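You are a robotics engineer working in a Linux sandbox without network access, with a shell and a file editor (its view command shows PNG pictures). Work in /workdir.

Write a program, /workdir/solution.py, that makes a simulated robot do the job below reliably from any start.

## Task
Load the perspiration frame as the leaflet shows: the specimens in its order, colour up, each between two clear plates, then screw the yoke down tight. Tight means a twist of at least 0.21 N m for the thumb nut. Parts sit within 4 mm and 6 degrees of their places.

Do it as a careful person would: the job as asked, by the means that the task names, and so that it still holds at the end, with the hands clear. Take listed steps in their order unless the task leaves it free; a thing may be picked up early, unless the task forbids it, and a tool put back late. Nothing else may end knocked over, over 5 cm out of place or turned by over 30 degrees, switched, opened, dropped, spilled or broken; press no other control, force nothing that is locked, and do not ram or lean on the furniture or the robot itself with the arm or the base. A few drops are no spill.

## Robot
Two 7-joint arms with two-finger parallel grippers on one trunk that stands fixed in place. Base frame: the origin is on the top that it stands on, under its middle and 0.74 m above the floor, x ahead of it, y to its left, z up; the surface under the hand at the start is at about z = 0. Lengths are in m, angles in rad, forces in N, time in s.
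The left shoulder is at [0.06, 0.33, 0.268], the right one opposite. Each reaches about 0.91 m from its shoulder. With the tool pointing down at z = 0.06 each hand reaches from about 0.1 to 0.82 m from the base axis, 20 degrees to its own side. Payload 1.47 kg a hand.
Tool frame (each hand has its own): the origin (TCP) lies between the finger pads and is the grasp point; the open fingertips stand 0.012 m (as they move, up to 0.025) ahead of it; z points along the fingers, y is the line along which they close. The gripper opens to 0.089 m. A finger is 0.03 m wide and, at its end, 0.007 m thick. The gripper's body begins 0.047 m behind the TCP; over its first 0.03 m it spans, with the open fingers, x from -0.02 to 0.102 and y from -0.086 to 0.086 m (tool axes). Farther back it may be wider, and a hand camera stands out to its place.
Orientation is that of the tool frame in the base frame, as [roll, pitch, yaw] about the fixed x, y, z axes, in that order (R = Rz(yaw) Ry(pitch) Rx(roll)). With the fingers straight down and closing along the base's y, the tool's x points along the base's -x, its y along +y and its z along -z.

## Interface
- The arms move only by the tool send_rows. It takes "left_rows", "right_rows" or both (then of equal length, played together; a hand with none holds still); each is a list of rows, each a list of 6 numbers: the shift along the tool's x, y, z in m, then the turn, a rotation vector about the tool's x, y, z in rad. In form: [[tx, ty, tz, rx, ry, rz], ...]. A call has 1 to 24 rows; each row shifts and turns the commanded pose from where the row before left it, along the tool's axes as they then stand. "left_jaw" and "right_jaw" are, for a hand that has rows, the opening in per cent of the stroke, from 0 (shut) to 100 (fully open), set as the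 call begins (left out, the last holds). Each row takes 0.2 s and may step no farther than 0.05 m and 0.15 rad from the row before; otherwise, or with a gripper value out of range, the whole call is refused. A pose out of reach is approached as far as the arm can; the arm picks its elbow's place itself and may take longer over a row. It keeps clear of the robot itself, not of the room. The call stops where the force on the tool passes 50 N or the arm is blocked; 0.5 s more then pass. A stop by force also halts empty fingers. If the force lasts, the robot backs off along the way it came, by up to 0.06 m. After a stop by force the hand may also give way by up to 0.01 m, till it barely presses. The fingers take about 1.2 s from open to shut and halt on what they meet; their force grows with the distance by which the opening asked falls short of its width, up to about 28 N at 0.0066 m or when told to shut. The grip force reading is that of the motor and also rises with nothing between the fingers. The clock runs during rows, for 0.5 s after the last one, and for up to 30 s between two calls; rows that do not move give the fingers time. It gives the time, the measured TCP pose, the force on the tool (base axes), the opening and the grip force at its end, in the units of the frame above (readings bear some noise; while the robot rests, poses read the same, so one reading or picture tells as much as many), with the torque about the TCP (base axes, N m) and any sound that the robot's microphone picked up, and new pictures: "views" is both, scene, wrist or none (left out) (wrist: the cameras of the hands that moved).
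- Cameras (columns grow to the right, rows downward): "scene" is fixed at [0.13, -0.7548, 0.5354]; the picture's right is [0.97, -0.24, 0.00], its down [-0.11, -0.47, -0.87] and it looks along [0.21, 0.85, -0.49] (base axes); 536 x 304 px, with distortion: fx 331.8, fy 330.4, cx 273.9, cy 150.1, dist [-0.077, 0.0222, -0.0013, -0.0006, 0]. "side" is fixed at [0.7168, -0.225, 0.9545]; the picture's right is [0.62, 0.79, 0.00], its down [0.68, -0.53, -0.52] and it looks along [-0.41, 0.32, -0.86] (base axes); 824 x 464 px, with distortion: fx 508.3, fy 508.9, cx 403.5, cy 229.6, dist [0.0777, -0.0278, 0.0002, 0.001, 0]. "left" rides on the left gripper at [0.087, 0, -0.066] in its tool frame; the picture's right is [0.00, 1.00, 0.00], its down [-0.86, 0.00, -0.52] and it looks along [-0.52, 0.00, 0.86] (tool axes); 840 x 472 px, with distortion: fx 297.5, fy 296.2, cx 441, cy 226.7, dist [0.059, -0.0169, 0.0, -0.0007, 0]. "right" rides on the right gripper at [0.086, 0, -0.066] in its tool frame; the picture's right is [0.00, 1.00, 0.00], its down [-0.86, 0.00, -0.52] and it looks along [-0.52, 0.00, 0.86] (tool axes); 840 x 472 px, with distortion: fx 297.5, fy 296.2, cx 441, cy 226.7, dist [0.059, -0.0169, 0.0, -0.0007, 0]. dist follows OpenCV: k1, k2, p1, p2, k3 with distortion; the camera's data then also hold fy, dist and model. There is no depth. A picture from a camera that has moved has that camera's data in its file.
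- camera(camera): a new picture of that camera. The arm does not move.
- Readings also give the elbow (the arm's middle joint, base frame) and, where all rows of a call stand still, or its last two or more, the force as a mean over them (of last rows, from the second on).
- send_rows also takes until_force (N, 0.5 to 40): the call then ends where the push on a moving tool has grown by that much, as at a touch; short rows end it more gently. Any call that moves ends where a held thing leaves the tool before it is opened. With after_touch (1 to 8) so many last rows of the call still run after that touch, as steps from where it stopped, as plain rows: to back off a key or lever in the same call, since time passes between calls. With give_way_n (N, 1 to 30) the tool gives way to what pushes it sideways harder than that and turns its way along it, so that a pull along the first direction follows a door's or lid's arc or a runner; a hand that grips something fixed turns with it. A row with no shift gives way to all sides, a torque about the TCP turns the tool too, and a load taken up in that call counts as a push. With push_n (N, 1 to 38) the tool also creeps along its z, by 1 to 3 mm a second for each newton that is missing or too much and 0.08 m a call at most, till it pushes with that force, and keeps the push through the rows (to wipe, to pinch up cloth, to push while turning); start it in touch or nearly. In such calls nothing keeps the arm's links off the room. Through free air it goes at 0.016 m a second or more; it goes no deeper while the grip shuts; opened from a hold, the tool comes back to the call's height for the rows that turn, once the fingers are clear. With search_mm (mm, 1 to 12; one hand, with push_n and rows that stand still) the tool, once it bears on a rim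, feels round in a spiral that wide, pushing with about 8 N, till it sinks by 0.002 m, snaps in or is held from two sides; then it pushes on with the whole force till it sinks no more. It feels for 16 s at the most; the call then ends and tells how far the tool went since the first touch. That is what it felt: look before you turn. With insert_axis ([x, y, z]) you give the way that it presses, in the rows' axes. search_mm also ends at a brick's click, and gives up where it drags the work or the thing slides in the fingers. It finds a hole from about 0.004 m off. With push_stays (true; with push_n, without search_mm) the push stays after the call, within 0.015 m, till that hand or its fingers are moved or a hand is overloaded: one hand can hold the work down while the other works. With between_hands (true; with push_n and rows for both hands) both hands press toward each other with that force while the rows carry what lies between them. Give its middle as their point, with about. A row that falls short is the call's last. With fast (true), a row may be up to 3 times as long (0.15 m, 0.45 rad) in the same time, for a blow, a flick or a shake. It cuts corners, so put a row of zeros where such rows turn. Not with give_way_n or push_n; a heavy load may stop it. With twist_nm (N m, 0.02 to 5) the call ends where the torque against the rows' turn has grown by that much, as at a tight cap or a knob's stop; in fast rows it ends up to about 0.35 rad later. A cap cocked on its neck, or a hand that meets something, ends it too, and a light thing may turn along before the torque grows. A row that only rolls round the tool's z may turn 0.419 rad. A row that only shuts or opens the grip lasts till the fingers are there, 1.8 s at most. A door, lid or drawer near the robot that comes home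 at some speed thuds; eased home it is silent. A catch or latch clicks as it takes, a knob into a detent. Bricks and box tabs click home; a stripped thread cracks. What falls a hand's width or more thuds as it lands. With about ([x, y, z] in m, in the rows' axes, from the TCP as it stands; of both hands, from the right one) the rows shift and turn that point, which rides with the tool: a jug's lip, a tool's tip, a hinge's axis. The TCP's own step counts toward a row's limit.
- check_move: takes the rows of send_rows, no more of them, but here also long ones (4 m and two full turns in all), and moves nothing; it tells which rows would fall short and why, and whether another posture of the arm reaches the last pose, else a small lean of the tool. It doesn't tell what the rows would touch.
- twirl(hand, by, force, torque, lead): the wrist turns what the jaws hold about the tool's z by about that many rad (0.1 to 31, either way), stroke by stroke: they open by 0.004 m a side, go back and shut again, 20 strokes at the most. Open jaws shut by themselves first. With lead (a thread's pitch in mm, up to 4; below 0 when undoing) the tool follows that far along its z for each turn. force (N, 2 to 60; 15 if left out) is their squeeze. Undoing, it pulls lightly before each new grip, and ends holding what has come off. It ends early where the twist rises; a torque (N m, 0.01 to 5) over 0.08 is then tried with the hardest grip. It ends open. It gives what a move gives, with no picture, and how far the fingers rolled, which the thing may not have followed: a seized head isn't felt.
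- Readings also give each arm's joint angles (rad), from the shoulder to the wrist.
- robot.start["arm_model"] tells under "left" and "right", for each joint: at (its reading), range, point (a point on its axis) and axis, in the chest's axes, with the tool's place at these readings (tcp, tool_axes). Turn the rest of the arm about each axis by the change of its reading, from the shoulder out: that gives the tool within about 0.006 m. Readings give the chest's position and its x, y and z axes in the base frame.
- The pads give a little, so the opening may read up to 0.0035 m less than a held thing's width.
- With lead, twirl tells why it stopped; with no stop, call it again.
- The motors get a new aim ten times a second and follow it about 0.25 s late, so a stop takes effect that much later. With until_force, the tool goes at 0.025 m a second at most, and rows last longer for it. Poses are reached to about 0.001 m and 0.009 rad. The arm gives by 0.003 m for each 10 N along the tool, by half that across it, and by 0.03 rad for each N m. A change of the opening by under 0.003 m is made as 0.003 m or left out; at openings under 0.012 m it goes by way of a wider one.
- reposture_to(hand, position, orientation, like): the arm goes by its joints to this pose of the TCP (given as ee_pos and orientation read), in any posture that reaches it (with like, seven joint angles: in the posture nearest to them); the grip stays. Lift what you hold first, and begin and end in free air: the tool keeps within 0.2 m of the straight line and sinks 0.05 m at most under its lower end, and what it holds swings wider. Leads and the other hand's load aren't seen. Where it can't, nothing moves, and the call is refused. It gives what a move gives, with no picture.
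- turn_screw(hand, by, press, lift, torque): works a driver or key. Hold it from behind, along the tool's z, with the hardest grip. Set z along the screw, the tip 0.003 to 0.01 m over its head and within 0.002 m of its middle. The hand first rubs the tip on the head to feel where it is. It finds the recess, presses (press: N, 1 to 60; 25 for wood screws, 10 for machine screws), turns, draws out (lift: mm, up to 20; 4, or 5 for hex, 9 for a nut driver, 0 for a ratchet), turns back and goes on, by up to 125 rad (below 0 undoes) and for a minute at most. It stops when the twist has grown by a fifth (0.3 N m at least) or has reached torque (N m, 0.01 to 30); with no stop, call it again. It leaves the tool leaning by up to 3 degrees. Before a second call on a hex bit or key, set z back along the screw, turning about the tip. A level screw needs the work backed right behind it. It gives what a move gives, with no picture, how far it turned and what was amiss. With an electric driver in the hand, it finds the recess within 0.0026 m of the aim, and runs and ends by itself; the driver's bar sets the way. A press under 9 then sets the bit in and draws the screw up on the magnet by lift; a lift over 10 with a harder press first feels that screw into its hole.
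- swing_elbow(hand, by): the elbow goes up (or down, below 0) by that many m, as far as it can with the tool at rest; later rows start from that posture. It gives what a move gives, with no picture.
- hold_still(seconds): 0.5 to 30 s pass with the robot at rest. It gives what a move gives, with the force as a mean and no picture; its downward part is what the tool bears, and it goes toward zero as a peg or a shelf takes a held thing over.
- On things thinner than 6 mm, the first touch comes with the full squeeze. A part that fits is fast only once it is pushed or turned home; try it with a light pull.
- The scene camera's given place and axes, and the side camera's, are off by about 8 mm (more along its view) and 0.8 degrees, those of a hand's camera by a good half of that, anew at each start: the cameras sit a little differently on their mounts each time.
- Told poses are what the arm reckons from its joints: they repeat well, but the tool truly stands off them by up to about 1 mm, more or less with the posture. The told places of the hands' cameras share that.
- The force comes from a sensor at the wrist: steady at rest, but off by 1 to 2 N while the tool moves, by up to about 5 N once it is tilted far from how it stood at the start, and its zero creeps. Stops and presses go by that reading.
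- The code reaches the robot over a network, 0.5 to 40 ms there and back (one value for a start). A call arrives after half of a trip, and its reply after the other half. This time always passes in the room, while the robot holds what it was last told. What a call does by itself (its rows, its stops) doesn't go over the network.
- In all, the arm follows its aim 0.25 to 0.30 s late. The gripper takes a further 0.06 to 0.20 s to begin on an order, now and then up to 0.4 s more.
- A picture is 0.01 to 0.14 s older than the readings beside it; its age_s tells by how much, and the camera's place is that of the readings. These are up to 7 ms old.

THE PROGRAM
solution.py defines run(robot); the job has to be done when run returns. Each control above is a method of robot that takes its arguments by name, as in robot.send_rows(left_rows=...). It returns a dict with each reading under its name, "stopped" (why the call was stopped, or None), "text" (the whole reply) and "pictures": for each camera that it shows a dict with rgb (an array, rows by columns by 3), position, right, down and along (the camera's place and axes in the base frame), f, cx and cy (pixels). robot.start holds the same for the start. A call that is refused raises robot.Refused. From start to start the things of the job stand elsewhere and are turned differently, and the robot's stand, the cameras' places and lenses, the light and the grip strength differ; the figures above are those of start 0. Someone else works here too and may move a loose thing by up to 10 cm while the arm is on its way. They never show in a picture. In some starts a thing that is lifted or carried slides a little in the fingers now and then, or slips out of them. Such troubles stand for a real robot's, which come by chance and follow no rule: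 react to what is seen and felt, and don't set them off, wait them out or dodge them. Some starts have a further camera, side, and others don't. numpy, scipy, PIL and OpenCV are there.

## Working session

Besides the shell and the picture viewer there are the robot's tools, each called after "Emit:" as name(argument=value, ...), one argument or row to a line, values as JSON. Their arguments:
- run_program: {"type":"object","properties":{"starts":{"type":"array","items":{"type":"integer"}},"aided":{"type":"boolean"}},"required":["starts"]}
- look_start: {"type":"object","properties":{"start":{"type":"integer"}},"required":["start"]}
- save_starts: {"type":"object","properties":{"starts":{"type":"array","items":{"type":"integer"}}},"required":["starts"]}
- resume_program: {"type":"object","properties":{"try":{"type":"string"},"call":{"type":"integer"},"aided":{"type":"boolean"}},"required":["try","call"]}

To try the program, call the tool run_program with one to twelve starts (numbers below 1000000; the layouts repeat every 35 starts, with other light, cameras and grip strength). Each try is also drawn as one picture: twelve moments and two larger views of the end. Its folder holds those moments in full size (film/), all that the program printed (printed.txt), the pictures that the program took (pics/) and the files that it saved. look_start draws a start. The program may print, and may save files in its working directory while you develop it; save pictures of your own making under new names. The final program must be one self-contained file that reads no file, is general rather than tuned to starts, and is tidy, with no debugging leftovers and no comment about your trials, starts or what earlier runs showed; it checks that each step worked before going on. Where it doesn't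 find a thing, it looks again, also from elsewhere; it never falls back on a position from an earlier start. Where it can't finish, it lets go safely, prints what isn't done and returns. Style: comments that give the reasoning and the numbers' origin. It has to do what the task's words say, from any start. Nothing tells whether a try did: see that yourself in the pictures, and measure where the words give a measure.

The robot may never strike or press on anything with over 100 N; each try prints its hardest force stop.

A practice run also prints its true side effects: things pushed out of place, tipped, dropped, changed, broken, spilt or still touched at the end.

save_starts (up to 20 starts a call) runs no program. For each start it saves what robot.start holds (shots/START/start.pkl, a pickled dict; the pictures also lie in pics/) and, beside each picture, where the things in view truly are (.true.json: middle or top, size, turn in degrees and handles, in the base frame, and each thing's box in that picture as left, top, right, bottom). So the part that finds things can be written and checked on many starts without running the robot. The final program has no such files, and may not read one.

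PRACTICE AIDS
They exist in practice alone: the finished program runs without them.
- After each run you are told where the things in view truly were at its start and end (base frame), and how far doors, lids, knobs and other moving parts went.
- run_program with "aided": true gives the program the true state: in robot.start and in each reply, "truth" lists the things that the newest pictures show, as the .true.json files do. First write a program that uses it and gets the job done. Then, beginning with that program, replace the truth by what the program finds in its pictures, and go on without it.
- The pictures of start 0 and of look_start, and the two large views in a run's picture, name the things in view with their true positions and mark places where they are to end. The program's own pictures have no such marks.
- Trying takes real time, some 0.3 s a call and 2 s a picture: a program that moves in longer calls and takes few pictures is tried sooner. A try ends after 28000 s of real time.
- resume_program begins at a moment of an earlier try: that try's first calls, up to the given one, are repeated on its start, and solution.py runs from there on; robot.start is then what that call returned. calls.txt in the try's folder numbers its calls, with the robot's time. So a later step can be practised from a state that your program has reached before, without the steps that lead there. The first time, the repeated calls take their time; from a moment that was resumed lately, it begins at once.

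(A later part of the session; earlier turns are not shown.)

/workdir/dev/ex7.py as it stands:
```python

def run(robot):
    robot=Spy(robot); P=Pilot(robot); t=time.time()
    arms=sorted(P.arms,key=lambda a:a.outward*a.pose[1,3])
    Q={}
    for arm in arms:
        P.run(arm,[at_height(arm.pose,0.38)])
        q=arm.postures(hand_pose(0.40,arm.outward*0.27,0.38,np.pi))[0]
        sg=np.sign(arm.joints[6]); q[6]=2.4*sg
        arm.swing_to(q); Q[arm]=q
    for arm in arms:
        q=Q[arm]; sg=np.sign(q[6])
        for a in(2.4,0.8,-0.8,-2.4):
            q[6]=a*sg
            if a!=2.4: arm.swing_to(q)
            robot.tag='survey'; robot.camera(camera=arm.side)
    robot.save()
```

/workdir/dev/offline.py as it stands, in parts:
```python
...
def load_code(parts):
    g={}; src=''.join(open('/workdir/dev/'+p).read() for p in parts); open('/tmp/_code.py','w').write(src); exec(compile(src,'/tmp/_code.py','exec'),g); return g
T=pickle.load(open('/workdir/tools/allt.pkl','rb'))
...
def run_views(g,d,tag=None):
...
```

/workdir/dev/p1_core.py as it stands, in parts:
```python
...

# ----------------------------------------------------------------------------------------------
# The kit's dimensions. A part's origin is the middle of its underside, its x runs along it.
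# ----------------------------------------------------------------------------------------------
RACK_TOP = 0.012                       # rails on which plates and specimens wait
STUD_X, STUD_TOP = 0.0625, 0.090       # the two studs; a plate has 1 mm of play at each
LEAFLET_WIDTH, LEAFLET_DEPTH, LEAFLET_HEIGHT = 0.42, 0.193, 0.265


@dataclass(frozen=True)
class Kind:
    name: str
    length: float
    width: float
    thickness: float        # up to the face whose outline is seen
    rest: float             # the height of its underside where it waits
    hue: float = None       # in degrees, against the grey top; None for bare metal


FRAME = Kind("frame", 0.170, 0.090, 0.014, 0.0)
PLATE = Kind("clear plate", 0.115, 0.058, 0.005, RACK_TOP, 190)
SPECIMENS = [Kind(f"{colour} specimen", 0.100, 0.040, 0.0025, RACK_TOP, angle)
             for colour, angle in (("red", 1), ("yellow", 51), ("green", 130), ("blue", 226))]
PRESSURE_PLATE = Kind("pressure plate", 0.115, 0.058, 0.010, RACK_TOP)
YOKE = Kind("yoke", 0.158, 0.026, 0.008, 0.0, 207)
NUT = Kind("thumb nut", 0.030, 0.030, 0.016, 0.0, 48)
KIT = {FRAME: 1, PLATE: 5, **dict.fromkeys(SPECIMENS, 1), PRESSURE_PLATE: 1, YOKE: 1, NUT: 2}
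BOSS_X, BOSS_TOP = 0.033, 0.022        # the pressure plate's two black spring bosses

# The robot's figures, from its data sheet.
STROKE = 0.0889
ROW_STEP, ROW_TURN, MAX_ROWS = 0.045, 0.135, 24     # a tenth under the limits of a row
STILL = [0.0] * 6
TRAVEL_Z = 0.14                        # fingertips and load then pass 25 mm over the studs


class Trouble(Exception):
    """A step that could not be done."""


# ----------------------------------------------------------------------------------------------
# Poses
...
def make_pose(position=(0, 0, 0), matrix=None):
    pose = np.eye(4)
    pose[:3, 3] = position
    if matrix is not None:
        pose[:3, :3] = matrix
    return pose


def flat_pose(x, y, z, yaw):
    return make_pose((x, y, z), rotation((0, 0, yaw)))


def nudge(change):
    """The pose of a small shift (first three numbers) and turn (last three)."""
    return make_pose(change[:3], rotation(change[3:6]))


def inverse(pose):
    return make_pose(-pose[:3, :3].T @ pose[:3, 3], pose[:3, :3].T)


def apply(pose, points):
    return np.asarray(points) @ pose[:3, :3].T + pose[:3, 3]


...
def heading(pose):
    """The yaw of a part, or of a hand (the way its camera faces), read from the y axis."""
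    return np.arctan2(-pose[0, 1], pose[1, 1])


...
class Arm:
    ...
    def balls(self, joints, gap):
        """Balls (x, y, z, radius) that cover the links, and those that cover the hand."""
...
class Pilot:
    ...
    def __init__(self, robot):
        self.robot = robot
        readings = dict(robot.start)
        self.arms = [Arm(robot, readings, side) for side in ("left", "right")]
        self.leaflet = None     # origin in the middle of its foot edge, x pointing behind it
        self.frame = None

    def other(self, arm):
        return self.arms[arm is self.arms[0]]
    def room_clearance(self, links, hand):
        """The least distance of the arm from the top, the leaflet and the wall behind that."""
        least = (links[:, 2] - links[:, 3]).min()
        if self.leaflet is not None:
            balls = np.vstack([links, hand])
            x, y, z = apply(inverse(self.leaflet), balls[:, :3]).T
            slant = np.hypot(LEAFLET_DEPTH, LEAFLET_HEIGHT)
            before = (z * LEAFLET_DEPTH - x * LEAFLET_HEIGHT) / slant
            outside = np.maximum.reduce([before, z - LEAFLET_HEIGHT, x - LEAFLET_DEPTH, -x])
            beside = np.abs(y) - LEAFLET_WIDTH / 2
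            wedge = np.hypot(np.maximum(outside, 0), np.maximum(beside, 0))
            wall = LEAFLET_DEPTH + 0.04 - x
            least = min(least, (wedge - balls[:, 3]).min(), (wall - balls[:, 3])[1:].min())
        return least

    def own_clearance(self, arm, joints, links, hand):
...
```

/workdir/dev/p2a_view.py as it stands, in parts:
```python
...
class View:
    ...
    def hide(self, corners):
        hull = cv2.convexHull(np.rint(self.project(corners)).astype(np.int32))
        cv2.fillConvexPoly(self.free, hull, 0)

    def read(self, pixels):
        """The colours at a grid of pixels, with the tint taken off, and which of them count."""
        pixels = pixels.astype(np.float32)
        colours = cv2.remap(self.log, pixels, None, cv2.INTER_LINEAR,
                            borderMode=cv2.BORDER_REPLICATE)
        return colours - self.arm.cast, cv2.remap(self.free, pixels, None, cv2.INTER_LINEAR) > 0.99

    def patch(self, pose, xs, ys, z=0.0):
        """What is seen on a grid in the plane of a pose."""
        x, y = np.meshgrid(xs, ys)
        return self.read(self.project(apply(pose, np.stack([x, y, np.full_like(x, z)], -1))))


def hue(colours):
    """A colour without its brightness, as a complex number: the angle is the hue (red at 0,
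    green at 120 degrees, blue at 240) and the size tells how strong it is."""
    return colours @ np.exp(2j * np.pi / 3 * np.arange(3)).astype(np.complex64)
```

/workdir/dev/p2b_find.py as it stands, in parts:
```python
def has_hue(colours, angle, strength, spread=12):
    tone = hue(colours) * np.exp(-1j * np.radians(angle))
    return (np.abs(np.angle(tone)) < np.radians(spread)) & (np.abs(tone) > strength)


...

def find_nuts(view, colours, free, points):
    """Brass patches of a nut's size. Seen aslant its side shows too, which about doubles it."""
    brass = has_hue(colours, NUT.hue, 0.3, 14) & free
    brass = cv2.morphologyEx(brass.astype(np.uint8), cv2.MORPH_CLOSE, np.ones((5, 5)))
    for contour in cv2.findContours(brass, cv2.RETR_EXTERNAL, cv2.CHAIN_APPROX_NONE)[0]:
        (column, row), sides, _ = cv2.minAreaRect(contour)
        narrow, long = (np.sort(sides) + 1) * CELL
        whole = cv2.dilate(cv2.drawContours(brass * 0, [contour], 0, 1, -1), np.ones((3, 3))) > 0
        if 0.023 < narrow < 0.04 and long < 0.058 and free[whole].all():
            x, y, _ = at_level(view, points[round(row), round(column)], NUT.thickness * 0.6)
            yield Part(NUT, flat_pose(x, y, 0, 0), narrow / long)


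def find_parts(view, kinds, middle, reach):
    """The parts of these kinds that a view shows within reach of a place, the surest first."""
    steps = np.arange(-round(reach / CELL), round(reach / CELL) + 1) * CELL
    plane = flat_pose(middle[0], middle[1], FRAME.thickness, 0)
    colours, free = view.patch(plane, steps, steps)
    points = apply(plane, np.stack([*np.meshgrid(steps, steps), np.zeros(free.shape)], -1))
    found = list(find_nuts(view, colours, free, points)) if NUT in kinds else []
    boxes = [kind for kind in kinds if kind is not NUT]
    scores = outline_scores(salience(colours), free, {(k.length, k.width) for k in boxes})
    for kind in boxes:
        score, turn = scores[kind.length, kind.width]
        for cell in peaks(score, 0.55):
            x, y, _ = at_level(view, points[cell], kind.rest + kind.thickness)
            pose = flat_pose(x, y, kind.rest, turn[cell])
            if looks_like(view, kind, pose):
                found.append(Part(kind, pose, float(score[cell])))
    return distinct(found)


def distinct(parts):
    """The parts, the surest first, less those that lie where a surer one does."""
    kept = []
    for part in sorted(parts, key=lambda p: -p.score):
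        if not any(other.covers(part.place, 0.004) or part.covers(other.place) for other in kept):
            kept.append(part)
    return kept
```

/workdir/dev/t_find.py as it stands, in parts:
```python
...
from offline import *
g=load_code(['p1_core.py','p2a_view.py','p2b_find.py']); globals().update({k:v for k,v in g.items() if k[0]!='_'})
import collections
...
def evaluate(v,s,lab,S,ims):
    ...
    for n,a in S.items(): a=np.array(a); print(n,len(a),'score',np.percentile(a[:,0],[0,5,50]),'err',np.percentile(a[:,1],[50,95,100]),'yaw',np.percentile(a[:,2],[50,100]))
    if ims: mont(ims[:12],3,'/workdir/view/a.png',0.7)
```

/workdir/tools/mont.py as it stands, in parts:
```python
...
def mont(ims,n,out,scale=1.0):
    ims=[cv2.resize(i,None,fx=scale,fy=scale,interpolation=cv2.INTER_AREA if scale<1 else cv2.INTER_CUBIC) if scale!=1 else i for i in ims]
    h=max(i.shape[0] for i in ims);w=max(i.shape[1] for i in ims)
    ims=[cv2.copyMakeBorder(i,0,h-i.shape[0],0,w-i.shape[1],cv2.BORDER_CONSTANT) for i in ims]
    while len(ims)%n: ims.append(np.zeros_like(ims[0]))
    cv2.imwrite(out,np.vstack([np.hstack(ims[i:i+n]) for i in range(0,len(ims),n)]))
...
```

Emit:
run_program(
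  starts=[4,10,22,20,32,6,23,30],
)

```text
start 4: the program ran to its end; ended at 22 s after 18 calls; force stops 0; side effects: none; picture: runs/009_start4/film.png
truly, at the start (base frame, m): frame base middle [0.525, -0.111, 0.045], turned 104.0 degrees; acrylic plate middle [0.372, -0.099, 0.015], turned 109.0 degrees; webbing specimen middle [0.818, -0.094, 0.013], turned 108.0 degrees; acrylic plate middle [0.287, -0.128, 0.015], turned 109.0 degrees; webbing specimen middle [0.679, -0.138, 0.013], turned 108.0 degrees; acrylic plate middle [0.201, -0.157, 0.015], turned 109.0 degrees; webbing specimen middle [0.887, -0.071, 0.013], turned 108.0 degrees; acrylic plate middle [0.263, 0.129, 0.015], turned 90.0 degrees; webbing specimen middle [0.748, -0.116, 0.013], turned 108.0 degrees; acrylic plate middle [0.173, 0.13, 0.015], turned 90.0 degrees; pressure plate middle [0.353, 0.129, 0.023], turned 90.0 degrees; yoke bar middle [0.542, 0.041, 0.004], turned -163.0 degrees; thumb nut middle [0.723, 0.037, 0.008], turned -1.0 degrees; thumb nut middle [0.637, 0.123, 0.008], turned 28.0 degrees; plate rest middle [0.263, 0.129, 0.006], turned 0.0 degrees; plate rest middle [0.287, -0.128, 0.006], turned 19.0 degrees
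truly, at the end (base frame, m): frame base middle [0.525, -0.111, 0.045], turned 104.0 degrees; acrylic plate middle [0.372, -0.099, 0.015], turned 109.0 degrees; webbing specimen middle [0.818, -0.094, 0.013], turned 108.0 degrees; acrylic plate middle [0.287, -0.128, 0.015], turned 109.0 degrees; webbing specimen middle [0.679, -0.138, 0.013], turned 108.0 degrees; acrylic plate middle [0.201, -0.157, 0.015], turned 109.0 degrees; webbing specimen middle [0.887, -0.071, 0.013], turned 108.0 degrees; acrylic plate middle [0.263, 0.129, 0.015], turned 90.0 degrees; webbing specimen middle [0.748, -0.116, 0.013], turned 108.0 degrees; acrylic plate middle [0.173, 0.13, 0.015], turned 90.0 degrees; pressure plate middle [0.353, 0.129, 0.023], turned 90.0 degrees; yoke bar middle [0.542, 0.041, 0.004], turned -163.0 degrees; thumb nut middle [0.723, 0.037, 0.008], turned -1.0 degrees; thumb nut middle [0.637, 0.123, 0.008], turned 28.0 degrees; leaflet middle [0.64, 0.272, 0.133], turned 2.0 degrees; plate rest middle [0.287, -0.128, 0.006], turned 19.0 degrees

start 10: the program ran to its end; ended at 21 s after 18 calls; force stops 0; side effects: none; picture: runs/009_start10/film.png
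truly, at the start (base frame, m): frame base middle [0.458, -0.153, 0.045], turned -7.0 degrees; acrylic plate middle [0.284, -0.118, 0.015], turned 79.0 degrees; webbing specimen middle [0.761, -0.065, 0.013], turned 90.0 degrees; acrylic plate middle [0.195, -0.101, 0.015], turned 79.0 degrees; webbing specimen middle [0.615, -0.065, 0.013], turned 90.0 degrees; acrylic plate middle [0.107, -0.085, 0.015], turned 79.0 degrees; webbing specimen middle [0.834, -0.065, 0.013], turned 90.0 degrees; acrylic plate middle [0.204, 0.119, 0.015], turned 92.0 degrees; webbing specimen middle [0.688, -0.065, 0.013], turned 90.0 degrees; acrylic plate middle [0.114, 0.117, 0.015], turned 92.0 degrees; pressure plate middle [0.312, 0.111, 0.023], turned 73.0 degrees; yoke bar middle [0.477, 0.079, 0.004], turned -166.0 degrees; thumb nut middle [0.676, 0.124, 0.008], turned 117.0 degrees; thumb nut middle [0.606, -0.203, 0.008], turned -19.0 degrees; leaflet middle [0.578, 0.3, 0.133], turned -1.0 degrees; plate rest middle [0.204, 0.119, 0.006], turned 2.0 degrees
truly, at the end (base frame, m): frame base middle [0.458, -0.153, 0.045], turned -7.0 degrees; acrylic plate middle [0.284, -0.118, 0.015], turned 79.0 degrees; webbing specimen middle [0.761, -0.065, 0.013], turned 90.0 degrees; acrylic plate middle [0.195, -0.101, 0.015], turned 79.0 degrees; webbing specimen middle [0.615, -0.065, 0.013], turned 90.0 degrees; acrylic plate middle [0.107, -0.085, 0.015], turned 79.0 degrees; webbing specimen middle [0.834, -0.065, 0.013], turned 90.0 degrees; acrylic plate middle [0.204, 0.119, 0.015], turned 92.0 degrees; webbing specimen middle [0.688, -0.065, 0.013], turned 90.0 degrees; acrylic plate middle [0.114, 0.117, 0.015], turned 92.0 degrees; pressure plate middle [0.312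, 0.111, 0.023], turned 73.0 degrees; yoke bar middle [0.477, 0.079, 0.004], turned -166.0 degrees; thumb nut middle [0.676, 0.124, 0.008], turned 117.0 degrees; thumb nut middle [0.606, -0.203, 0.008], turned -19.0 degrees; leaflet middle [0.578, 0.3, 0.133], turned -1.0 degrees; plate rest middle [0.204, 0.119, 0.006], turned 2.0 degrees

start 22: the program ran to its end; ended at 23 s after 18 calls; force stops 0; side effects: none; picture: runs/009_start22/film.png
truly, at the start (base frame, m): frame base middle [0.434, -0.002, 0.045], turned 3.0 degrees; acrylic plate middle [0.598, 0.173, 0.015], turned -88.0 degrees; webbing specimen middle [0.144, 0.15, 0.013], turned -65.0 degrees; acrylic plate middle [0.688, 0.176, 0.015], turned -88.0 degrees; webbing specimen middle [0.276, 0.213, 0.013], turned -65.0 degrees; acrylic plate middle [0.777, 0.18, 0.015], turned -88.0 degrees; webbing specimen middle [0.079, 0.118, 0.013], turned -65.0 degrees; acrylic plate middle [0.712, -0.112, 0.015], turned -100.0 degrees; webbing specimen middle [0.21, 0.181, 0.013], turned -65.0 degrees; acrylic plate middle [0.8, -0.127, 0.015], turned -100.0 degrees; pressure plate middle [0.623, -0.097, 0.023], turned -100.0 degrees; yoke bar middle [0.368, -0.132, 0.004], turned 23.0 degrees; thumb nut middle [0.211, -0.064, 0.008], turned 78.0 degrees; thumb nut middle [0.476, 0.115, 0.008], turned 47.0 degrees; leaflet middle [0.382, -0.306, 0.133], turned -178.0 degrees; plate rest middle [0.712, -0.112, 0.006], turned 170.0 degrees
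truly, at the end (base frame, m): frame base middle [0.434, -0.002, 0.045], turned 3.0 degrees; acrylic plate middle [0.598, 0.173, 0.015], turned -88.0 degrees; webbing specimen middle [0.144, 0.15, 0.013], turned -65.0 degrees; acrylic plate middle [0.688, 0.176, 0.015], turned -88.0 degrees; webbing specimen middle [0.276, 0.213, 0.013], turned -65.0 degrees; acrylic plate middle [0.777, 0.18, 0.015], turned -88.0 degrees; webbing specimen middle [0.079, 0.118, 0.013], turned -65.0 degrees; acrylic plate middle [0.712, -0.112, 0.015], turned -100.0 degrees; webbing specimen middle [0.21, 0.181, 0.013], turned -65.0 degrees; acrylic plate middle [0.8, -0.127, 0.015], turned -100.0 degrees; pressure plate middle [0.623, -0.097, 0.023], turned -100.0 degrees; yoke bar middle [0.368, -0.132, 0.004], turned 23.0 degrees; thumb nut middle [0.211, -0.064, 0.008], turned 78.0 degrees; thumb nut middle [0.476, 0.115, 0.008], turned 47.0 degrees; leaflet middle [0.382, -0.306, 0.133], turned -178.0 degrees; plate rest middle [0.177, 0.165, 0.006], turned -155.0 degrees

start 20: the program ran to its end; ended at 22 s after 18 calls; force stops 0; side effects: none; picture: runs/009_start20/film.png
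truly, at the start (base frame, m): frame base middle [0.332, -0.208, 0.045], turned 21.0 degrees; acrylic plate middle [0.197, -0.035, 0.015], turned 6.0 degrees; webbing specimen middle [0.326, -0.52, 0.013], turned 3.0 degrees; acrylic plate middle [0.188, 0.055, 0.015], turned 6.0 degrees; webbing specimen middle [0.319, -0.374, 0.013], turned 3.0 degrees; acrylic plate middle [0.179, 0.144, 0.015], turned 6.0 degrees; webbing specimen middle [0.329, -0.593, 0.013], turned 3.0 degrees; acrylic plate middle [0.429, 0.124, 0.015], turned -7.0 degrees; webbing specimen middle [0.322, -0.447, 0.013], turned 3.0 degrees; acrylic plate middle [0.441, 0.213, 0.015], turned -7.0 degrees; pressure plate middle [0.426, 0.04, 0.023], turned 178.0 degrees; yoke bar middle [0.166, -0.464, 0.004], turned 70.0 degrees; thumb nut middle [0.433, -0.318, 0.008], turned -101.0 degrees; thumb nut middle [0.413, -0.382, 0.008], turned 153.0 degrees; plate rest middle [0.188, 0.055, 0.006], turned -84.0 degrees; plate rest middle [0.429, 0.124, 0.006], turned -97.0 degrees
truly, at the end (base frame, m): frame base middle [0.332, -0.208, 0.045], turned 21.0 degrees; acrylic plate middle [0.197, -0.035, 0.015], turned 6.0 degrees; webbing specimen middle [0.326, -0.52, 0.013], turned 3.0 degrees; acrylic plate middle [0.188, 0.055, 0.015], turned 6.0 degrees; webbing specimen middle [0.319, -0.374, 0.013], turned 3.0 degrees; acrylic plate middle [0.179, 0.144, 0.015], turned 6.0 degrees; webbing specimen middle [0.329, -0.593, 0.013], turned 3.0 degrees; acrylic plate middle [0.429, 0.124, 0.015], turned -7.0 degrees; webbing specimen middle [0.322, -0.447, 0.013], turned 3.0 degrees; acrylic plate middle [0.441, 0.213, 0.015], turned -7.0 degrees; pressure plate middle [0.426, 0.04,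 0.023], turned 178.0 degrees; yoke bar middle [0.166, -0.464, 0.004], turned 70.0 degrees; thumb nut middle [0.433, -0.318, 0.008], turned -101.0 degrees; thumb nut middle [0.413, -0.382, 0.008], turned 153.0 degrees; leaflet middle [0.636, -0.236, 0.133], turned -87.0 degrees; plate rest middle [0.429, 0.124, 0.006], turned -97.0 degrees

start 32: the program ran to its end; ended at 22 s after 18 calls; force stops 0; side effects: none; picture: runs/009_start32/film.png
truly, at the start (base frame, m): frame base middle [0.24, -0.21, 0.045], turned 155.0 degrees; acrylic plate middle [0.215, 0.003, 0.015], turned 23.0 degrees; webbing specimen middle [0.218, -0.541, 0.013], turned -8.0 degrees; acrylic plate middle [0.18, 0.086, 0.015], turned 23.0 degrees; webbing specimen middle [0.239, -0.396, 0.013], turned -8.0 degrees; acrylic plate middle [0.145, 0.169, 0.015], turned 23.0 degrees; webbing specimen middle [0.208, -0.613, 0.013], turned -8.0 degrees; acrylic plate middle [0.466, 0.106, 0.015], turned 13.0 degrees; webbing specimen middle [0.229, -0.468, 0.013], turned -8.0 degrees; acrylic plate middle [0.446, 0.193, 0.015], turned 13.0 degrees; pressure plate middle [0.487, 0.018, 0.023], turned 13.0 degrees; yoke bar middle [0.444, -0.401, 0.004], turned -56.0 degrees; thumb nut middle [0.528, -0.564, 0.008], turned -26.0 degrees; thumb nut middle [0.47, -0.26, 0.008], turned -145.0 degrees; plate rest middle [0.224, -0.505, 0.006], turned -98.0 degrees; plate rest middle [0.18, 0.086, 0.006], turned -67.0 degrees
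truly, at the end (base frame, m): frame base middle [0.24, -0.21, 0.045], turned 155.0 degrees; acrylic plate middle [0.215, 0.003, 0.015], turned 23.0 degrees; webbing specimen middle [0.218, -0.541, 0.013], turned -8.0 degrees; acrylic plate middle [0.18, 0.086, 0.015], turned 23.0 degrees; webbing specimen middle [0.239, -0.396, 0.013], turned -8.0 degrees; acrylic plate middle [0.145, 0.169, 0.015], turned 23.0 degrees; webbing specimen middle [0.208, -0.613, 0.013], turned -8.0 degrees; acrylic plate middle [0.466, 0.106, 0.015], turned 13.0 degrees; webbing specimen middle [0.229, -0.468, 0.013], turned -8.0 degrees; acrylic plate middle [0.446, 0.193, 0.015], turned 13.0 degrees; pressure plate middle [0.487, 0.018, 0.023], turned 13.0 degrees; yoke bar middle [0.444, -0.401, 0.004], turned -56.0 degrees; thumb nut middle [0.528, -0.564, 0.008], turned -26.0 degrees; thumb nut middle [0.47, -0.26, 0.008], turned -145.0 degrees; leaflet middle [0.641, -0.299, 0.133], turned -89.0 degrees; plate rest middle [0.466, 0.106, 0.006], turned -77.0 degrees

start 6: the program ran to its end; ended at 24 s after 18 calls; force stops 0; side effects: none; picture: runs/009_start6/film.png
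truly, at the start (base frame, m): frame base middle [0.277, 0.166, 0.045], turned -169.0 degrees; acrylic plate middle [0.242, 0.382, 0.015], turned 19.0 degrees; webbing specimen middle [0.202, -0.15, 0.013], turned -9.0 degrees; acrylic plate middle [0.213, 0.467, 0.015], turned 19.0 degrees; webbing specimen middle [0.225, -0.006, 0.013], turned -9.0 degrees; acrylic plate middle [0.184, 0.552, 0.015], turned 19.0 degrees; webbing specimen middle [0.191, -0.222, 0.013], turned -9.0 degrees; acrylic plate middle [0.411, 0.501, 0.015], turned 18.0 degrees; webbing specimen middle [0.214, -0.078, 0.013], turned -9.0 degrees; acrylic plate middle [0.382, 0.586, 0.015], turned 18.0 degrees; pressure plate middle [0.439, 0.415, 0.023], turned 18.0 degrees; yoke bar middle [0.351, -0.188, 0.004], turned 91.0 degrees; thumb nut middle [0.423, 0.138, 0.008], turned -49.0 degrees; thumb nut middle [0.324, 0.044, 0.008], turned -58.0 degrees; plate rest middle [0.411, 0.501, 0.006], turned -72.0 degrees; leaflet middle [0.585, 0.121, 0.133], turned -90.0 degrees
truly, at the end (base frame, m): frame base middle [0.277, 0.166, 0.045], turned -169.0 degrees; acrylic plate middle [0.242, 0.382, 0.015], turned 19.0 degrees; webbing specimen middle [0.202, -0.15, 0.013], turned -9.0 degrees; acrylic plate middle [0.213, 0.467, 0.015], turned 19.0 degrees; webbing specimen middle [0.225, -0.006, 0.013], turned -9.0 degrees; acrylic plate middle [0.184, 0.552, 0.015], turned 19.0 degrees; webbing specimen middle [0.191, -0.222, 0.013], turned -9.0 degrees; acrylic plate middle [0.411, 0.501, 0.015], turned 18.0 degrees; webbing specimen middle [0.214, -0.078, 0.013], turned -9.0 degrees; acrylic plate middle [0.382, 0.586, 0.015], turned 18.0 degrees; pressure plate middle [0.439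, 0.415, 0.023], turned 18.0 degrees; yoke bar middle [0.351, -0.188, 0.004], turned 91.0 degrees; thumb nut middle [0.423, 0.138, 0.008], turned -49.0 degrees; thumb nut middle [0.324, 0.044, 0.008], turned -58.0 degrees; leaflet middle [0.585, 0.121, 0.133], turned -90.0 degrees; plate rest middle [0.411, 0.501, 0.006], turned -72.0 degrees

start 23: the program ran to its end; ended at 22 s after 18 calls; force stops 0; side effects: none; picture: runs/009_start23/film.png
truly, at the start (base frame, m): frame base middle [0.233, 0.066, 0.045], turned 0.0 degrees; acrylic plate middle [0.248, 0.204, 0.015], turned 8.0 degrees; webbing specimen middle [0.241, -0.341, 0.013], turned 26.0 degrees; acrylic plate middle [0.235, 0.293, 0.015], turned 8.0 degrees; webbing specimen middle [0.177, -0.21, 0.013], turned 26.0 degrees; acrylic plate middle [0.222, 0.382, 0.015], turned 8.0 degrees; webbing specimen middle [0.273, -0.407, 0.013], turned 26.0 degrees; acrylic plate middle [0.465, 0.258, 0.015], turned 1.0 degrees; webbing specimen middle [0.209, -0.276, 0.013], turned 26.0 degrees; acrylic plate middle [0.463, 0.348, 0.015], turned 1.0 degrees; pressure plate middle [0.467, 0.168, 0.023], turned 1.0 degrees; yoke bar middle [0.429, -0.164, 0.004], turned 163.0 degrees; thumb nut middle [0.331, -0.087, 0.008], turned 130.0 degrees; thumb nut middle [0.363, -0.267, 0.008], turned 66.0 degrees; plate rest middle [0.465, 0.258, 0.006], turned -89.0 degrees; plate rest middle [0.235, 0.293, 0.006], turned -82.0 degrees
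truly, at the end (base frame, m): frame base middle [0.233, 0.066, 0.045], turned 0.0 degrees; acrylic plate middle [0.248, 0.204, 0.015], turned 8.0 degrees; webbing specimen middle [0.241, -0.341, 0.013], turned 26.0 degrees; acrylic plate middle [0.235, 0.293, 0.015], turned 8.0 degrees; webbing specimen middle [0.177, -0.21, 0.013], turned 26.0 degrees; acrylic plate middle [0.222, 0.382, 0.015], turned 8.0 degrees; webbing specimen middle [0.273, -0.407, 0.013], turned 26.0 degrees; acrylic plate middle [0.465, 0.258, 0.015], turned 1.0 degrees; webbing specimen middle [0.209, -0.276, 0.013], turned 26.0 degrees; acrylic plate middle [0.463, 0.348, 0.015], turned 1.0 degrees; pressure plate middle [0.467, 0.168, 0.023], turned 1.0 degrees; yoke bar middle [0.429, -0.164, 0.004], turned 163.0 degrees; thumb nut middle [0.331, -0.087, 0.008], turned 130.0 degrees; thumb nut middle [0.363, -0.267, 0.008], turned 66.0 degrees; plate rest middle [0.465, 0.258, 0.006], turned -89.0 degrees; plate rest middle [0.235, 0.293, 0.006], turned -82.0 degrees

start 30: the program ran to its end; ended at 23 s after 18 calls; force stops 0; side effects: none; picture: runs/009_start30/film.png
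truly, at the start (base frame, m): frame base middle [0.307, 0.111, 0.045], turned 118.0 degrees; acrylic plate middle [0.265, 0.322, 0.015], turned 14.0 degrees; webbing specimen middle [0.28, -0.222, 0.013], turned -5.0 degrees; acrylic plate middle [0.244, 0.41, 0.015], turned 14.0 degrees; webbing specimen middle [0.292, -0.077, 0.013], turned -5.0 degrees; acrylic plate middle [0.223, 0.497, 0.015], turned 14.0 degrees; webbing specimen middle [0.274, -0.295, 0.013], turned -5.0 degrees; acrylic plate middle [0.44, 0.412, 0.015], turned -6.0 degrees; webbing specimen middle [0.286, -0.149, 0.013], turned -5.0 degrees; acrylic plate middle [0.45, 0.502, 0.015], turned -6.0 degrees; pressure plate middle [0.431, 0.332, 0.023], turned -10.0 degrees; yoke bar middle [0.432, -0.104, 0.004], turned -100.0 degrees; thumb nut middle [0.401, -0.334, 0.008], turned -136.0 degrees; thumb nut middle [0.119, 0.048, 0.008], turned -2.0 degrees; plate rest middle [0.44, 0.412, 0.006], turned -96.0 degrees; plate rest middle [0.244, 0.41, 0.006], turned -76.0 degrees
truly, at the end (base frame, m): frame base middle [0.307, 0.111, 0.045], turned 118.0 degrees; acrylic plate middle [0.265, 0.322, 0.015], turned 14.0 degrees; webbing specimen middle [0.28, -0.222, 0.013], turned -5.0 degrees; acrylic plate middle [0.244, 0.41, 0.015], turned 14.0 degrees; webbing specimen middle [0.292, -0.077, 0.013], turned -5.0 degrees; acrylic plate middle [0.223, 0.497, 0.015], turned 14.0 degrees; webbing specimen middle [0.274, -0.295, 0.013], turned -5.0 degrees; acrylic plate middle [0.44, 0.412, 0.015], turned -6.0 degrees; webbing specimen middle [0.286, -0.149, 0.013], turned -5.0 degrees; acrylic plate middle [0.45, 0.502, 0.015], turned -6.0 degrees; pressure plate middle [0.431, 0.332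, 0.023], turned -10.0 degrees; yoke bar middle [0.432, -0.104, 0.004], turned -100.0 degrees; thumb nut middle [0.401, -0.334, 0.008], turned -136.0 degrees; thumb nut middle [0.119, 0.048, 0.008], turned -2.0 degrees; plate rest middle [0.283, -0.186, 0.006], turned -95.0 degrees; plate rest middle [0.44, 0.412, 0.006], turned -96.0 degrees
```

```bash
cd /workdir
python3 - <<'E'
import sys; sys.path.insert(0,'dev')
from offline import *
g=load_code(['p1_core.py','p2a_view.py','p2b_find.py']); globals().update({k:v for k,v in g.items() if k[0]!='_'})
ims=[]
vs=run_views(g,'runs/009_start6','survey')
yaw=0; foot=flat_pose(0.585-0.0965,0.121,0,yaw)
for lean in (20,27,36):
  for v in vs:
    face=foot@nudge((0,0,0,0,np.radians(lean),0))@make_pose(matrix=np.array([[0,0,-1],[-1,0,0],[0,1,0.]]))
    c,ok=v.patch(face,np.arange(-.25,.25,.001),np.arange(0.36,-0.02,-.001))
    if ok.mean()<0.5: continue
    im=np.clip(np.exp(c)-12,0,255).astype(np.uint8)[...,::-1].copy(); im[~ok]//=3
    cv2.rectangle(im,(40,32),(460,360),(0,0,255),1); cv2.putText(im,f'{lean} {v.arm.side}',(5,15),0,0.5,(0,255,255)); ims.append(im)
print(len(ims)); mont(ims,len(ims)//3,'view/a.png',0.9)
E
```

```text
14
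```

View /workdir/view/a.png

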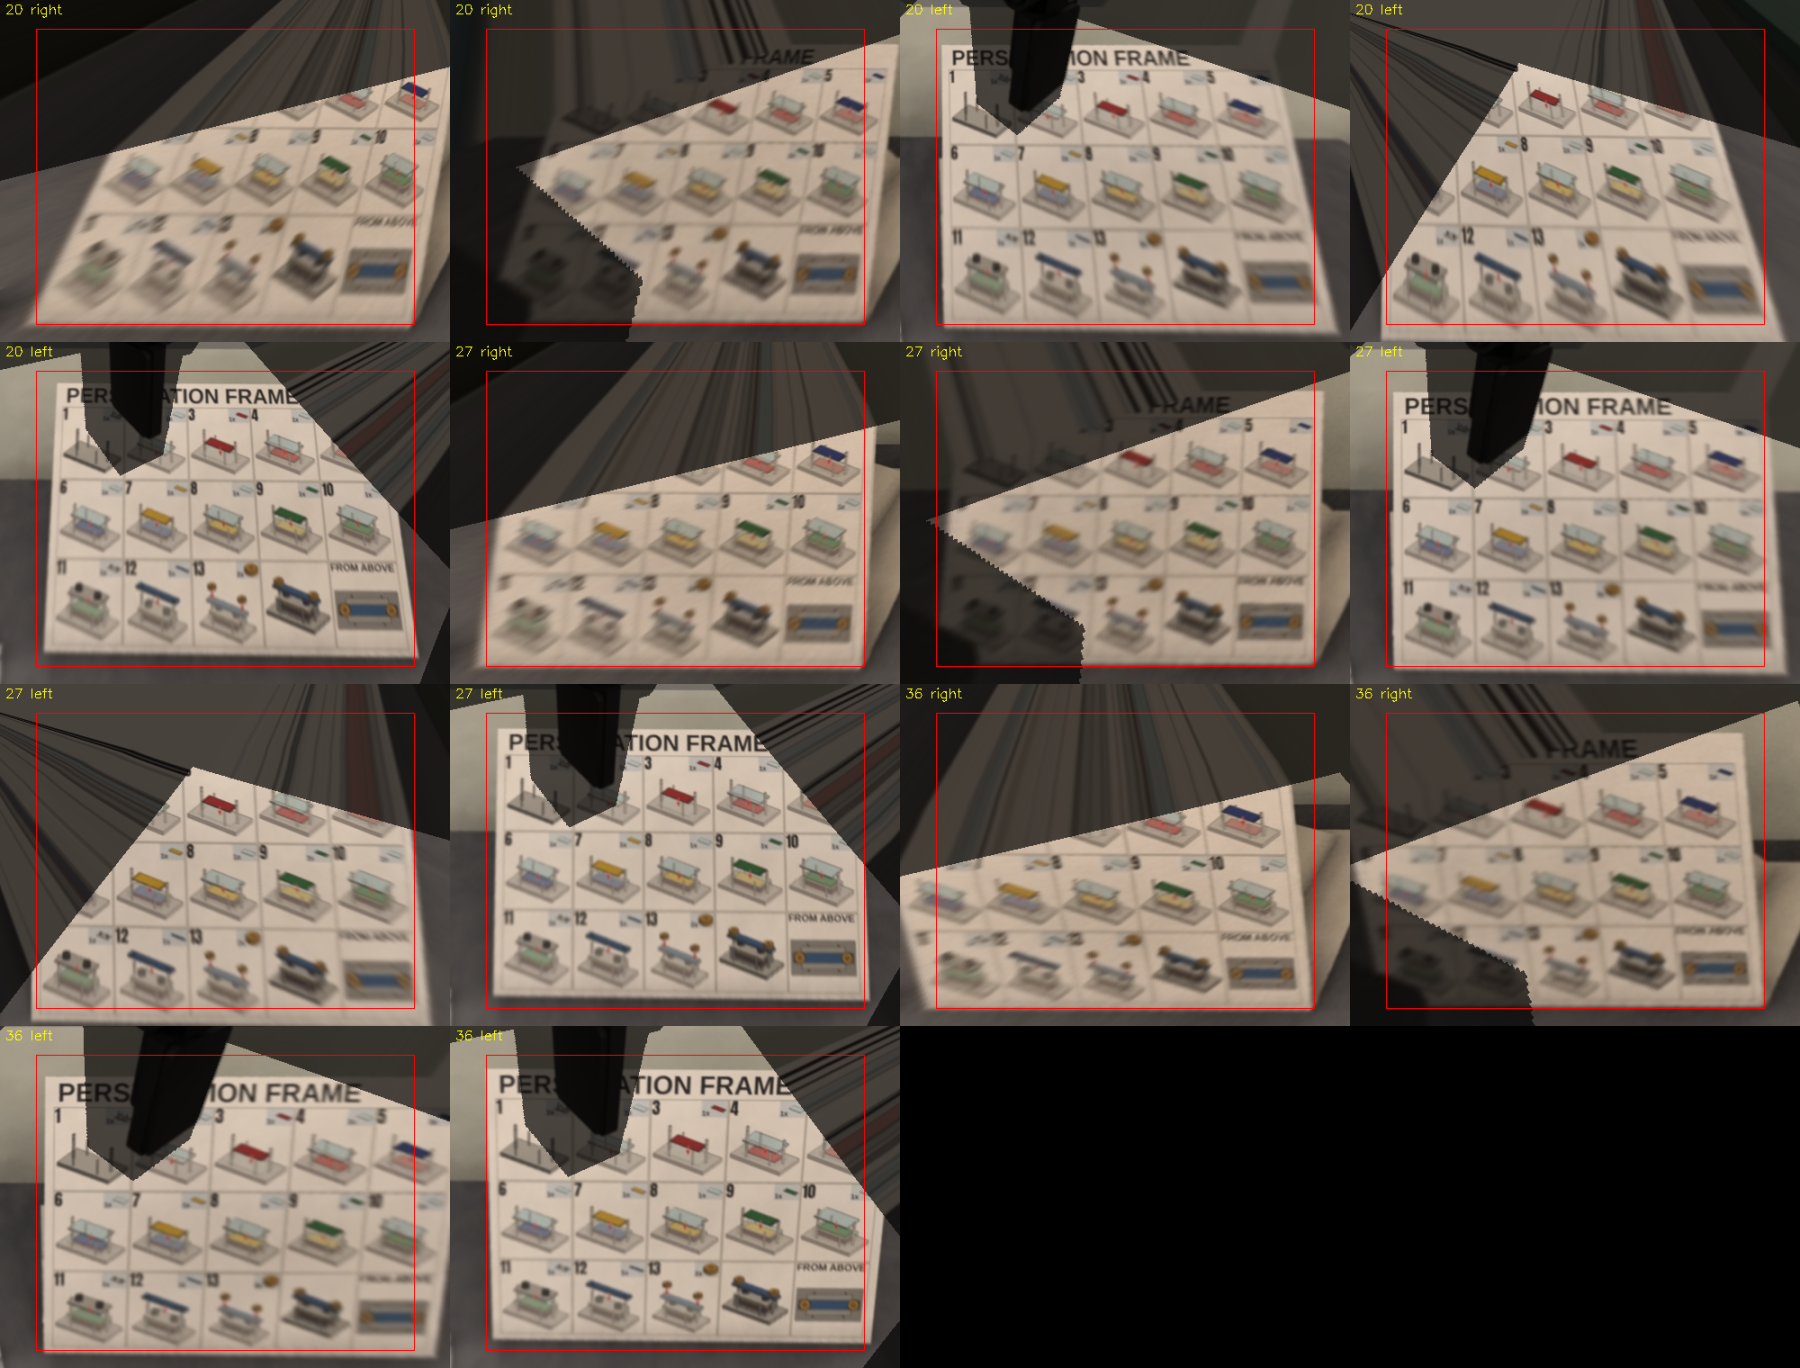

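```bash
cd /workdir; python3 - <<'E'
s=open('dev/p1_core.py').read()
s=s.replace('''LEAFLET_WIDTH, LEAFLET_DEPTH, LEAFLET_HEIGHT = 0.42, 0.193, 0.265
''','''LEAFLET_WIDTH, LEAFLET_HEIGHT = 0.42, 0.265
LEAFLET_LEAN = np.radians(30)          # backward from its foot edge
WALL = 0.23                            # behind that edge: its 0.19 m stand and the top's rim
''')
old=s[s.index("            slant = np.hypot(LEAFLET_DEPTH"):s.index("        return least\n")]
s=s.replace(old,'''            before = z * np.sin(LEAFLET_LEAN) - x * np.cos(LEAFLET_LEAN)
            outside = np.maximum.reduce([before, z - LEAFLET_HEIGHT, -x])
            beside = np.abs(y) - LEAFLET_WIDTH / 2
            wedge = np.hypot(np.maximum(outside, 0), np.maximum(beside, 0))
            least = min(least, (wedge - balls[:, 3]).min(), (self.wall - x - balls[:, 3]).min())
''')
s=s.replace('''        self.frame = None

    def other''','''        self.wall = None        # its distance from that edge

    def set_room(self, leaflet):
        """The wall can't be nearer to a shoulder than the 0.13 m that its arm takes up."""
        self.leaflet = leaflet
        shoulders = apply(inverse(leaflet), [arm.shoulder for arm in self.arms])
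        self.wall = max(WALL, shoulders[:, 0].max() + 0.13)

    def other''')
open('dev/p1_core.py','w').write(s)
s=open('dev/p2b_find.py').read()
s=s.replace('''    return distinct(found)

''','''    return distinct([part for part in found if on_the_top(view, part)])

''')
s=s.replace('''def find_nuts(''','''def on_the_top(view, part):
    """Grey all round tells a part of this job from things on the floor or the next bench."""
    xs, ys = (np.linspace(-1, 1, 15) * (size / 2 + 0.02)
              for size in (part.kind.length, part.kind.width))
    colours, free = view.patch(part.pose, xs, ys)
    free[1:-1, 1:-1] = False
    return free.any() and np.percentile(np.abs(hue(colours[free])), 35) < 0.08


def find_nuts(''')
s+='''

# ----------------------------------------------------------------------------------------------
# The leaflet
# ----------------------------------------------------------------------------------------------
def top_colour(views):
    """The colour of the bare top, which fills most of the room between the arms."""
    patches = [view.patch(np.eye(4), np.arange(0.1, 0.5, 0.005), np.arange(-0.35, 0.35, 0.005))
               for view in views]
    return np.median(np.vstack([colours[free] for colours, free in patches]), axis=0)


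def find_leaflet(views):
    """Its foot edge is the one line on the top that is as long as the leaflet is wide, with
    paper behind it and bare top before it and past both ends. Only what lies on the top
    looks alike from all views, so their median is searched. Returns its pose, or None."""
    cell, middle = 0.005, (0.4, 0.0)
    steps = np.arange(-170, 171) * cell
    layers = []
    for view in views:
        colours, free = view.patch(flat_pose(*middle, 0, 0), steps, steps)
        light = colours.mean(-1) - top_colour([v for v in views if v.arm is view.arm]).mean()
        layers.append(np.ma.array(np.clip(light / 0.5, 0, 1), mask=~free))
    paper = np.ma.median(np.ma.stack(layers), axis=0).filled(0.5).astype(np.float32)
    half, best = round(LEAFLET_WIDTH / 2 / cell), (0.3, None)
    for degrees in np.arange(-120, 121, 2):
        spin = cv2.getRotationMatrix2D((170, 170), degrees, 1)
        turned = cv2.warpAffine(paper, spin, paper.shape, borderValue=0.5)
        strip, spot = cv2.blur(turned, (3, 2 * half - 5)), cv2.blur(turned, (3, 5))
        inside, ends = np.roll(strip, -2, 1), []
        for sign in (1, -1):
            ends.append(np.roll(spot, (sign * (half - 4), -2), (0, 1))
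                        - np.roll(spot, (sign * (half + 4), -2), (0, 1)))
        edge = inside - np.roll(strip, 2, 1)
        score = np.minimum.reduce([edge, *ends]) * 0.3 + edge * 0.5 + sum(ends) * 0.1
        row, column = np.unravel_index(score.argmax(), score.shape)
        if score[row, column] > best[0] and min(e[row, column] for e in ends) > 0.2:
            turn = flat_pose(*middle, 0, np.radians(degrees))
            best = score[row, column], turn @ make_pose((steps[column], steps[row], 0))
    return best[1]


def leaflet_face(leaflet):
    """The printed face: x to the reader's right, y up the page."""
    upright = make_pose(matrix=[[0, 0, -1], [-1, 0, 0], [0, 1, 0]])
    return leaflet @ nudge((0, 0, 0, 0, LEAFLET_LEAN, 0)) @ upright


def hide_leaflet(view, leaflet):
    """Its drawings of parts are not to be taken for parts."""
    x, y = np.meshgrid(np.linspace(-0.5, 0.5, 13) * LEAFLET_WIDTH, np.linspace(0.01, 0.31, 9))
    grid = apply(leaflet_face(leaflet), np.stack([x, y, 0 * x], -1))
    for row, column in np.ndindex(8, 12):
        corners = grid[row:row + 2, column:column + 2].reshape(4, 3)
        if apply(inverse(view.camera), corners)[:, 2].min() > 0.02:
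            view.hide(corners)


def read_order(views, leaflet):
    """The specimens in the leaflet's order, or None if the views leave doubt. Its steps stand
    in rows of five cells of 81 x 88 mm. Steps 3, 5, 7 and 9 each show a new specimen in full
    colour over the faded stack."""
    strength = np.zeros((4, len(SPECIMENS)))
    for number, step in enumerate((3, 5, 7, 9)):
        row, column = divmod(step - 1, 5)
        xs = 0.081 * (column - 2) + np.arange(-0.032, 0.032, 0.001)
        ys = 0.235 - 0.088 * row + np.arange(-0.022, 0.022, 0.001)
        patches = [view.patch(leaflet_face(leaflet), xs, ys) for view in views]
        whole = [colours for colours, free in patches if free.mean() > 0.97]
        if not whole:
            return None
        for colours in whole:
            paper = colours[colours.mean(-1) > np.percentile(colours.mean(-1), 75)].mean(0)
            for k, kind in enumerate(SPECIMENS):
                strength[number, k] += has_hue(colours - paper, kind.hue, 0.36, 22).mean() / len(whole)
    print(strength.round(3).tolist())
    fit = lambda order: strength[range(4), order].min()
    best, second = sorted(itertools.permutations(range(4)), key=fit, reverse=True)[:2]
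    if fit(best) < 0.02 or fit(best) < 3 * fit(second):
        return None
    return [SPECIMENS[k] for k in best]
'''
open('dev/p2b_find.py','w').write(s)
E
cat > dev/t_leaf.py <<'E'
import sys,time; sys.path.insert(0,'/workdir/dev')
from t_find import *
S=collections.defaultdict(list); ims=[]
for d in sys.argv[1:]:
    s=int(d.split('start')[1]); vs=run_views(g,d,'survey')
    for a in {v.arm for v in vs}:
        m=top_colour([v for v in vs if v.arm is a]); a.cast=m-m.mean()
    t=time.time(); L=find_leaflet(vs)
    print(s,round(time.time()-t,1),None if L is None else (apply(L,[0.0965,0,0]).round(3),round(np.degrees(heading(L)))),[(t['centre'],t['yaw']) for t in T[s%35] if t['name']=='leaflet'])
    o=read_order(vs,L); print(o and [k.name for k in o])
    for i,v in enumerate(vs):
        hide_leaflet(v,L)
        if os.environ.get('F'): evaluate(v,s,f'{s}-{i}',S,ims)
np.set_printoptions(precision=2,suppress=True,linewidth=160)
S.pop('time',0)
for n,a in S.items(): a=np.array(a); print(n,len(a),'score',np.percentile(a[:,0],[0,5,50]),'err',np.percentile(a[:,1],[50,95,100]),'yaw',np.percentile(a[:,2],[50,100]))
if ims: mont(ims[:12],3,'/workdir/view/a.png',0.7)
E
F=1 python3 dev/t_leaf.py runs/009_start*
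```

```text
10 0.8 (array([0.586, 0.305, 0.   ]), 88) [([0.578, 0.3, 0.133], -1.0)]
[[0.059, 0.0, 0.0, 0.0], [0.0, 0.0, 0.0, 0.0], [0.0, 0.069, 0.0, 0.0], [0.0, 0.0, 0.0, 0.0]]
None
20 0.6 (array([ 0.639, -0.239,  0.   ]), 4) []
None
20-5 false thumb nut [-0.078 -0.524  0.   ] 0.96
22 0.6 (array([ 0.37 , -0.312,  0.   ]), -90) [([0.382, -0.306, 0.133], -178.0)]
None
22-2 miss yoke bar [0.368, -0.132, 0.004]
22-2 miss thumb nut [0.211, -0.064, 0.008]
23 0.5 (array([ 0.648, -0.046,  0.   ]), 2) []
None
23-2 false thumb nut [-0.078  0.168  0.   ] 0.59
30 0.6 (array([0.632, 0.105, 0.   ]), 0) []
[[0.099, 0.0, 0.0, 0.0], [0.004, 0.0, 0.0, 0.079], [0.0, 0.103, 0.0, 0.0], [0.001, 0.0, 0.052, 0.0]]
['red specimen', 'blue specimen', 'yellow specimen', 'green specimen']
30-0 miss yoke bar [0.432, -0.104, 0.004]
30-0 miss thumb nut [0.401, -0.334, 0.008]
30-2 miss webbing specimen [0.28, -0.222, 0.013]
30-2 miss webbing specimen [0.292, -0.077, 0.013]
30-2 miss webbing specimen [0.274, -0.295, 0.013]
30-2 miss webbing specimen [0.286, -0.149, 0.013]
30-2 miss yoke bar [0.432, -0.104, 0.004]
30-2 miss thumb nut [0.401, -0.334, 0.008]
32 0.6 (array([ 0.642, -0.31 ,  0.   ]), 0) []
[[0.099, 0.0, 0.0, 0.0], [0.002, 0.0, 0.0, 0.071], [0.0, 0.099, 0.0, 0.0], [0.001, 0.001, 0.054, 0.0]]
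['red specimen', 'blue specimen', 'yellow specimen', 'green specimen']
32-2 miss acrylic plate [0.18, 0.086, 0.015]
4 0.7 (array([0.646, 0.27 , 0.   ]), 92) []
None
6 0.7 (array([0.586, 0.12 , 0.   ]), 0) [([0.585, 0.121, 0.133], -90.0)]
[[0.098, 0.0, 0.0, 0.0], [0.002, 0.0, 0.0, 0.071], [0.0, 0.1, 0.0, 0.0], [0.0, 0.0, 0.038, 0.0]]
['red specimen', 'blue specimen', 'yellow specimen', 'green specimen']
6-2 miss webbing specimen [0.202, -0.15, 0.013]
6-2 miss webbing specimen [0.225, -0.006, 0.013]
6-2 miss webbing specimen [0.191, -0.222, 0.013]
6-2 miss webbing specimen [0.214, -0.078, 0.013]
6-2 miss yoke bar [0.351, -0.188, 0.004]
6-5 false blue specimen [-0.139  0.099  0.012] 0.69
frame base 29 score [0.61 0.78 0.97] err [ 6.08 12.4  13.97] yaw [0.75 5.  ]
webbing specimen 106 score [0.62 0.73 0.98] err [ 5.91 14.77 18.42] yaw [ 0.75 18.5 ]
thumb nut 64 score [0.67 0.71 0.9 ] err [ 5.73 11.77 15.62] yaw [0. 0.]
acrylic plate 140 score [0.55 0.69 0.83] err [ 5.63 14.13 19.03] yaw [0.75 4.  ]
yoke bar 27 score [0.72 0.81 1.  ] err [ 5.05 11.   12.27] yaw [1.25 2.5 ]
pressure plate 33 score [0.56 0.7  0.88] err [ 5.19 12.16 18.46] yaw [1.25 5.75]
```

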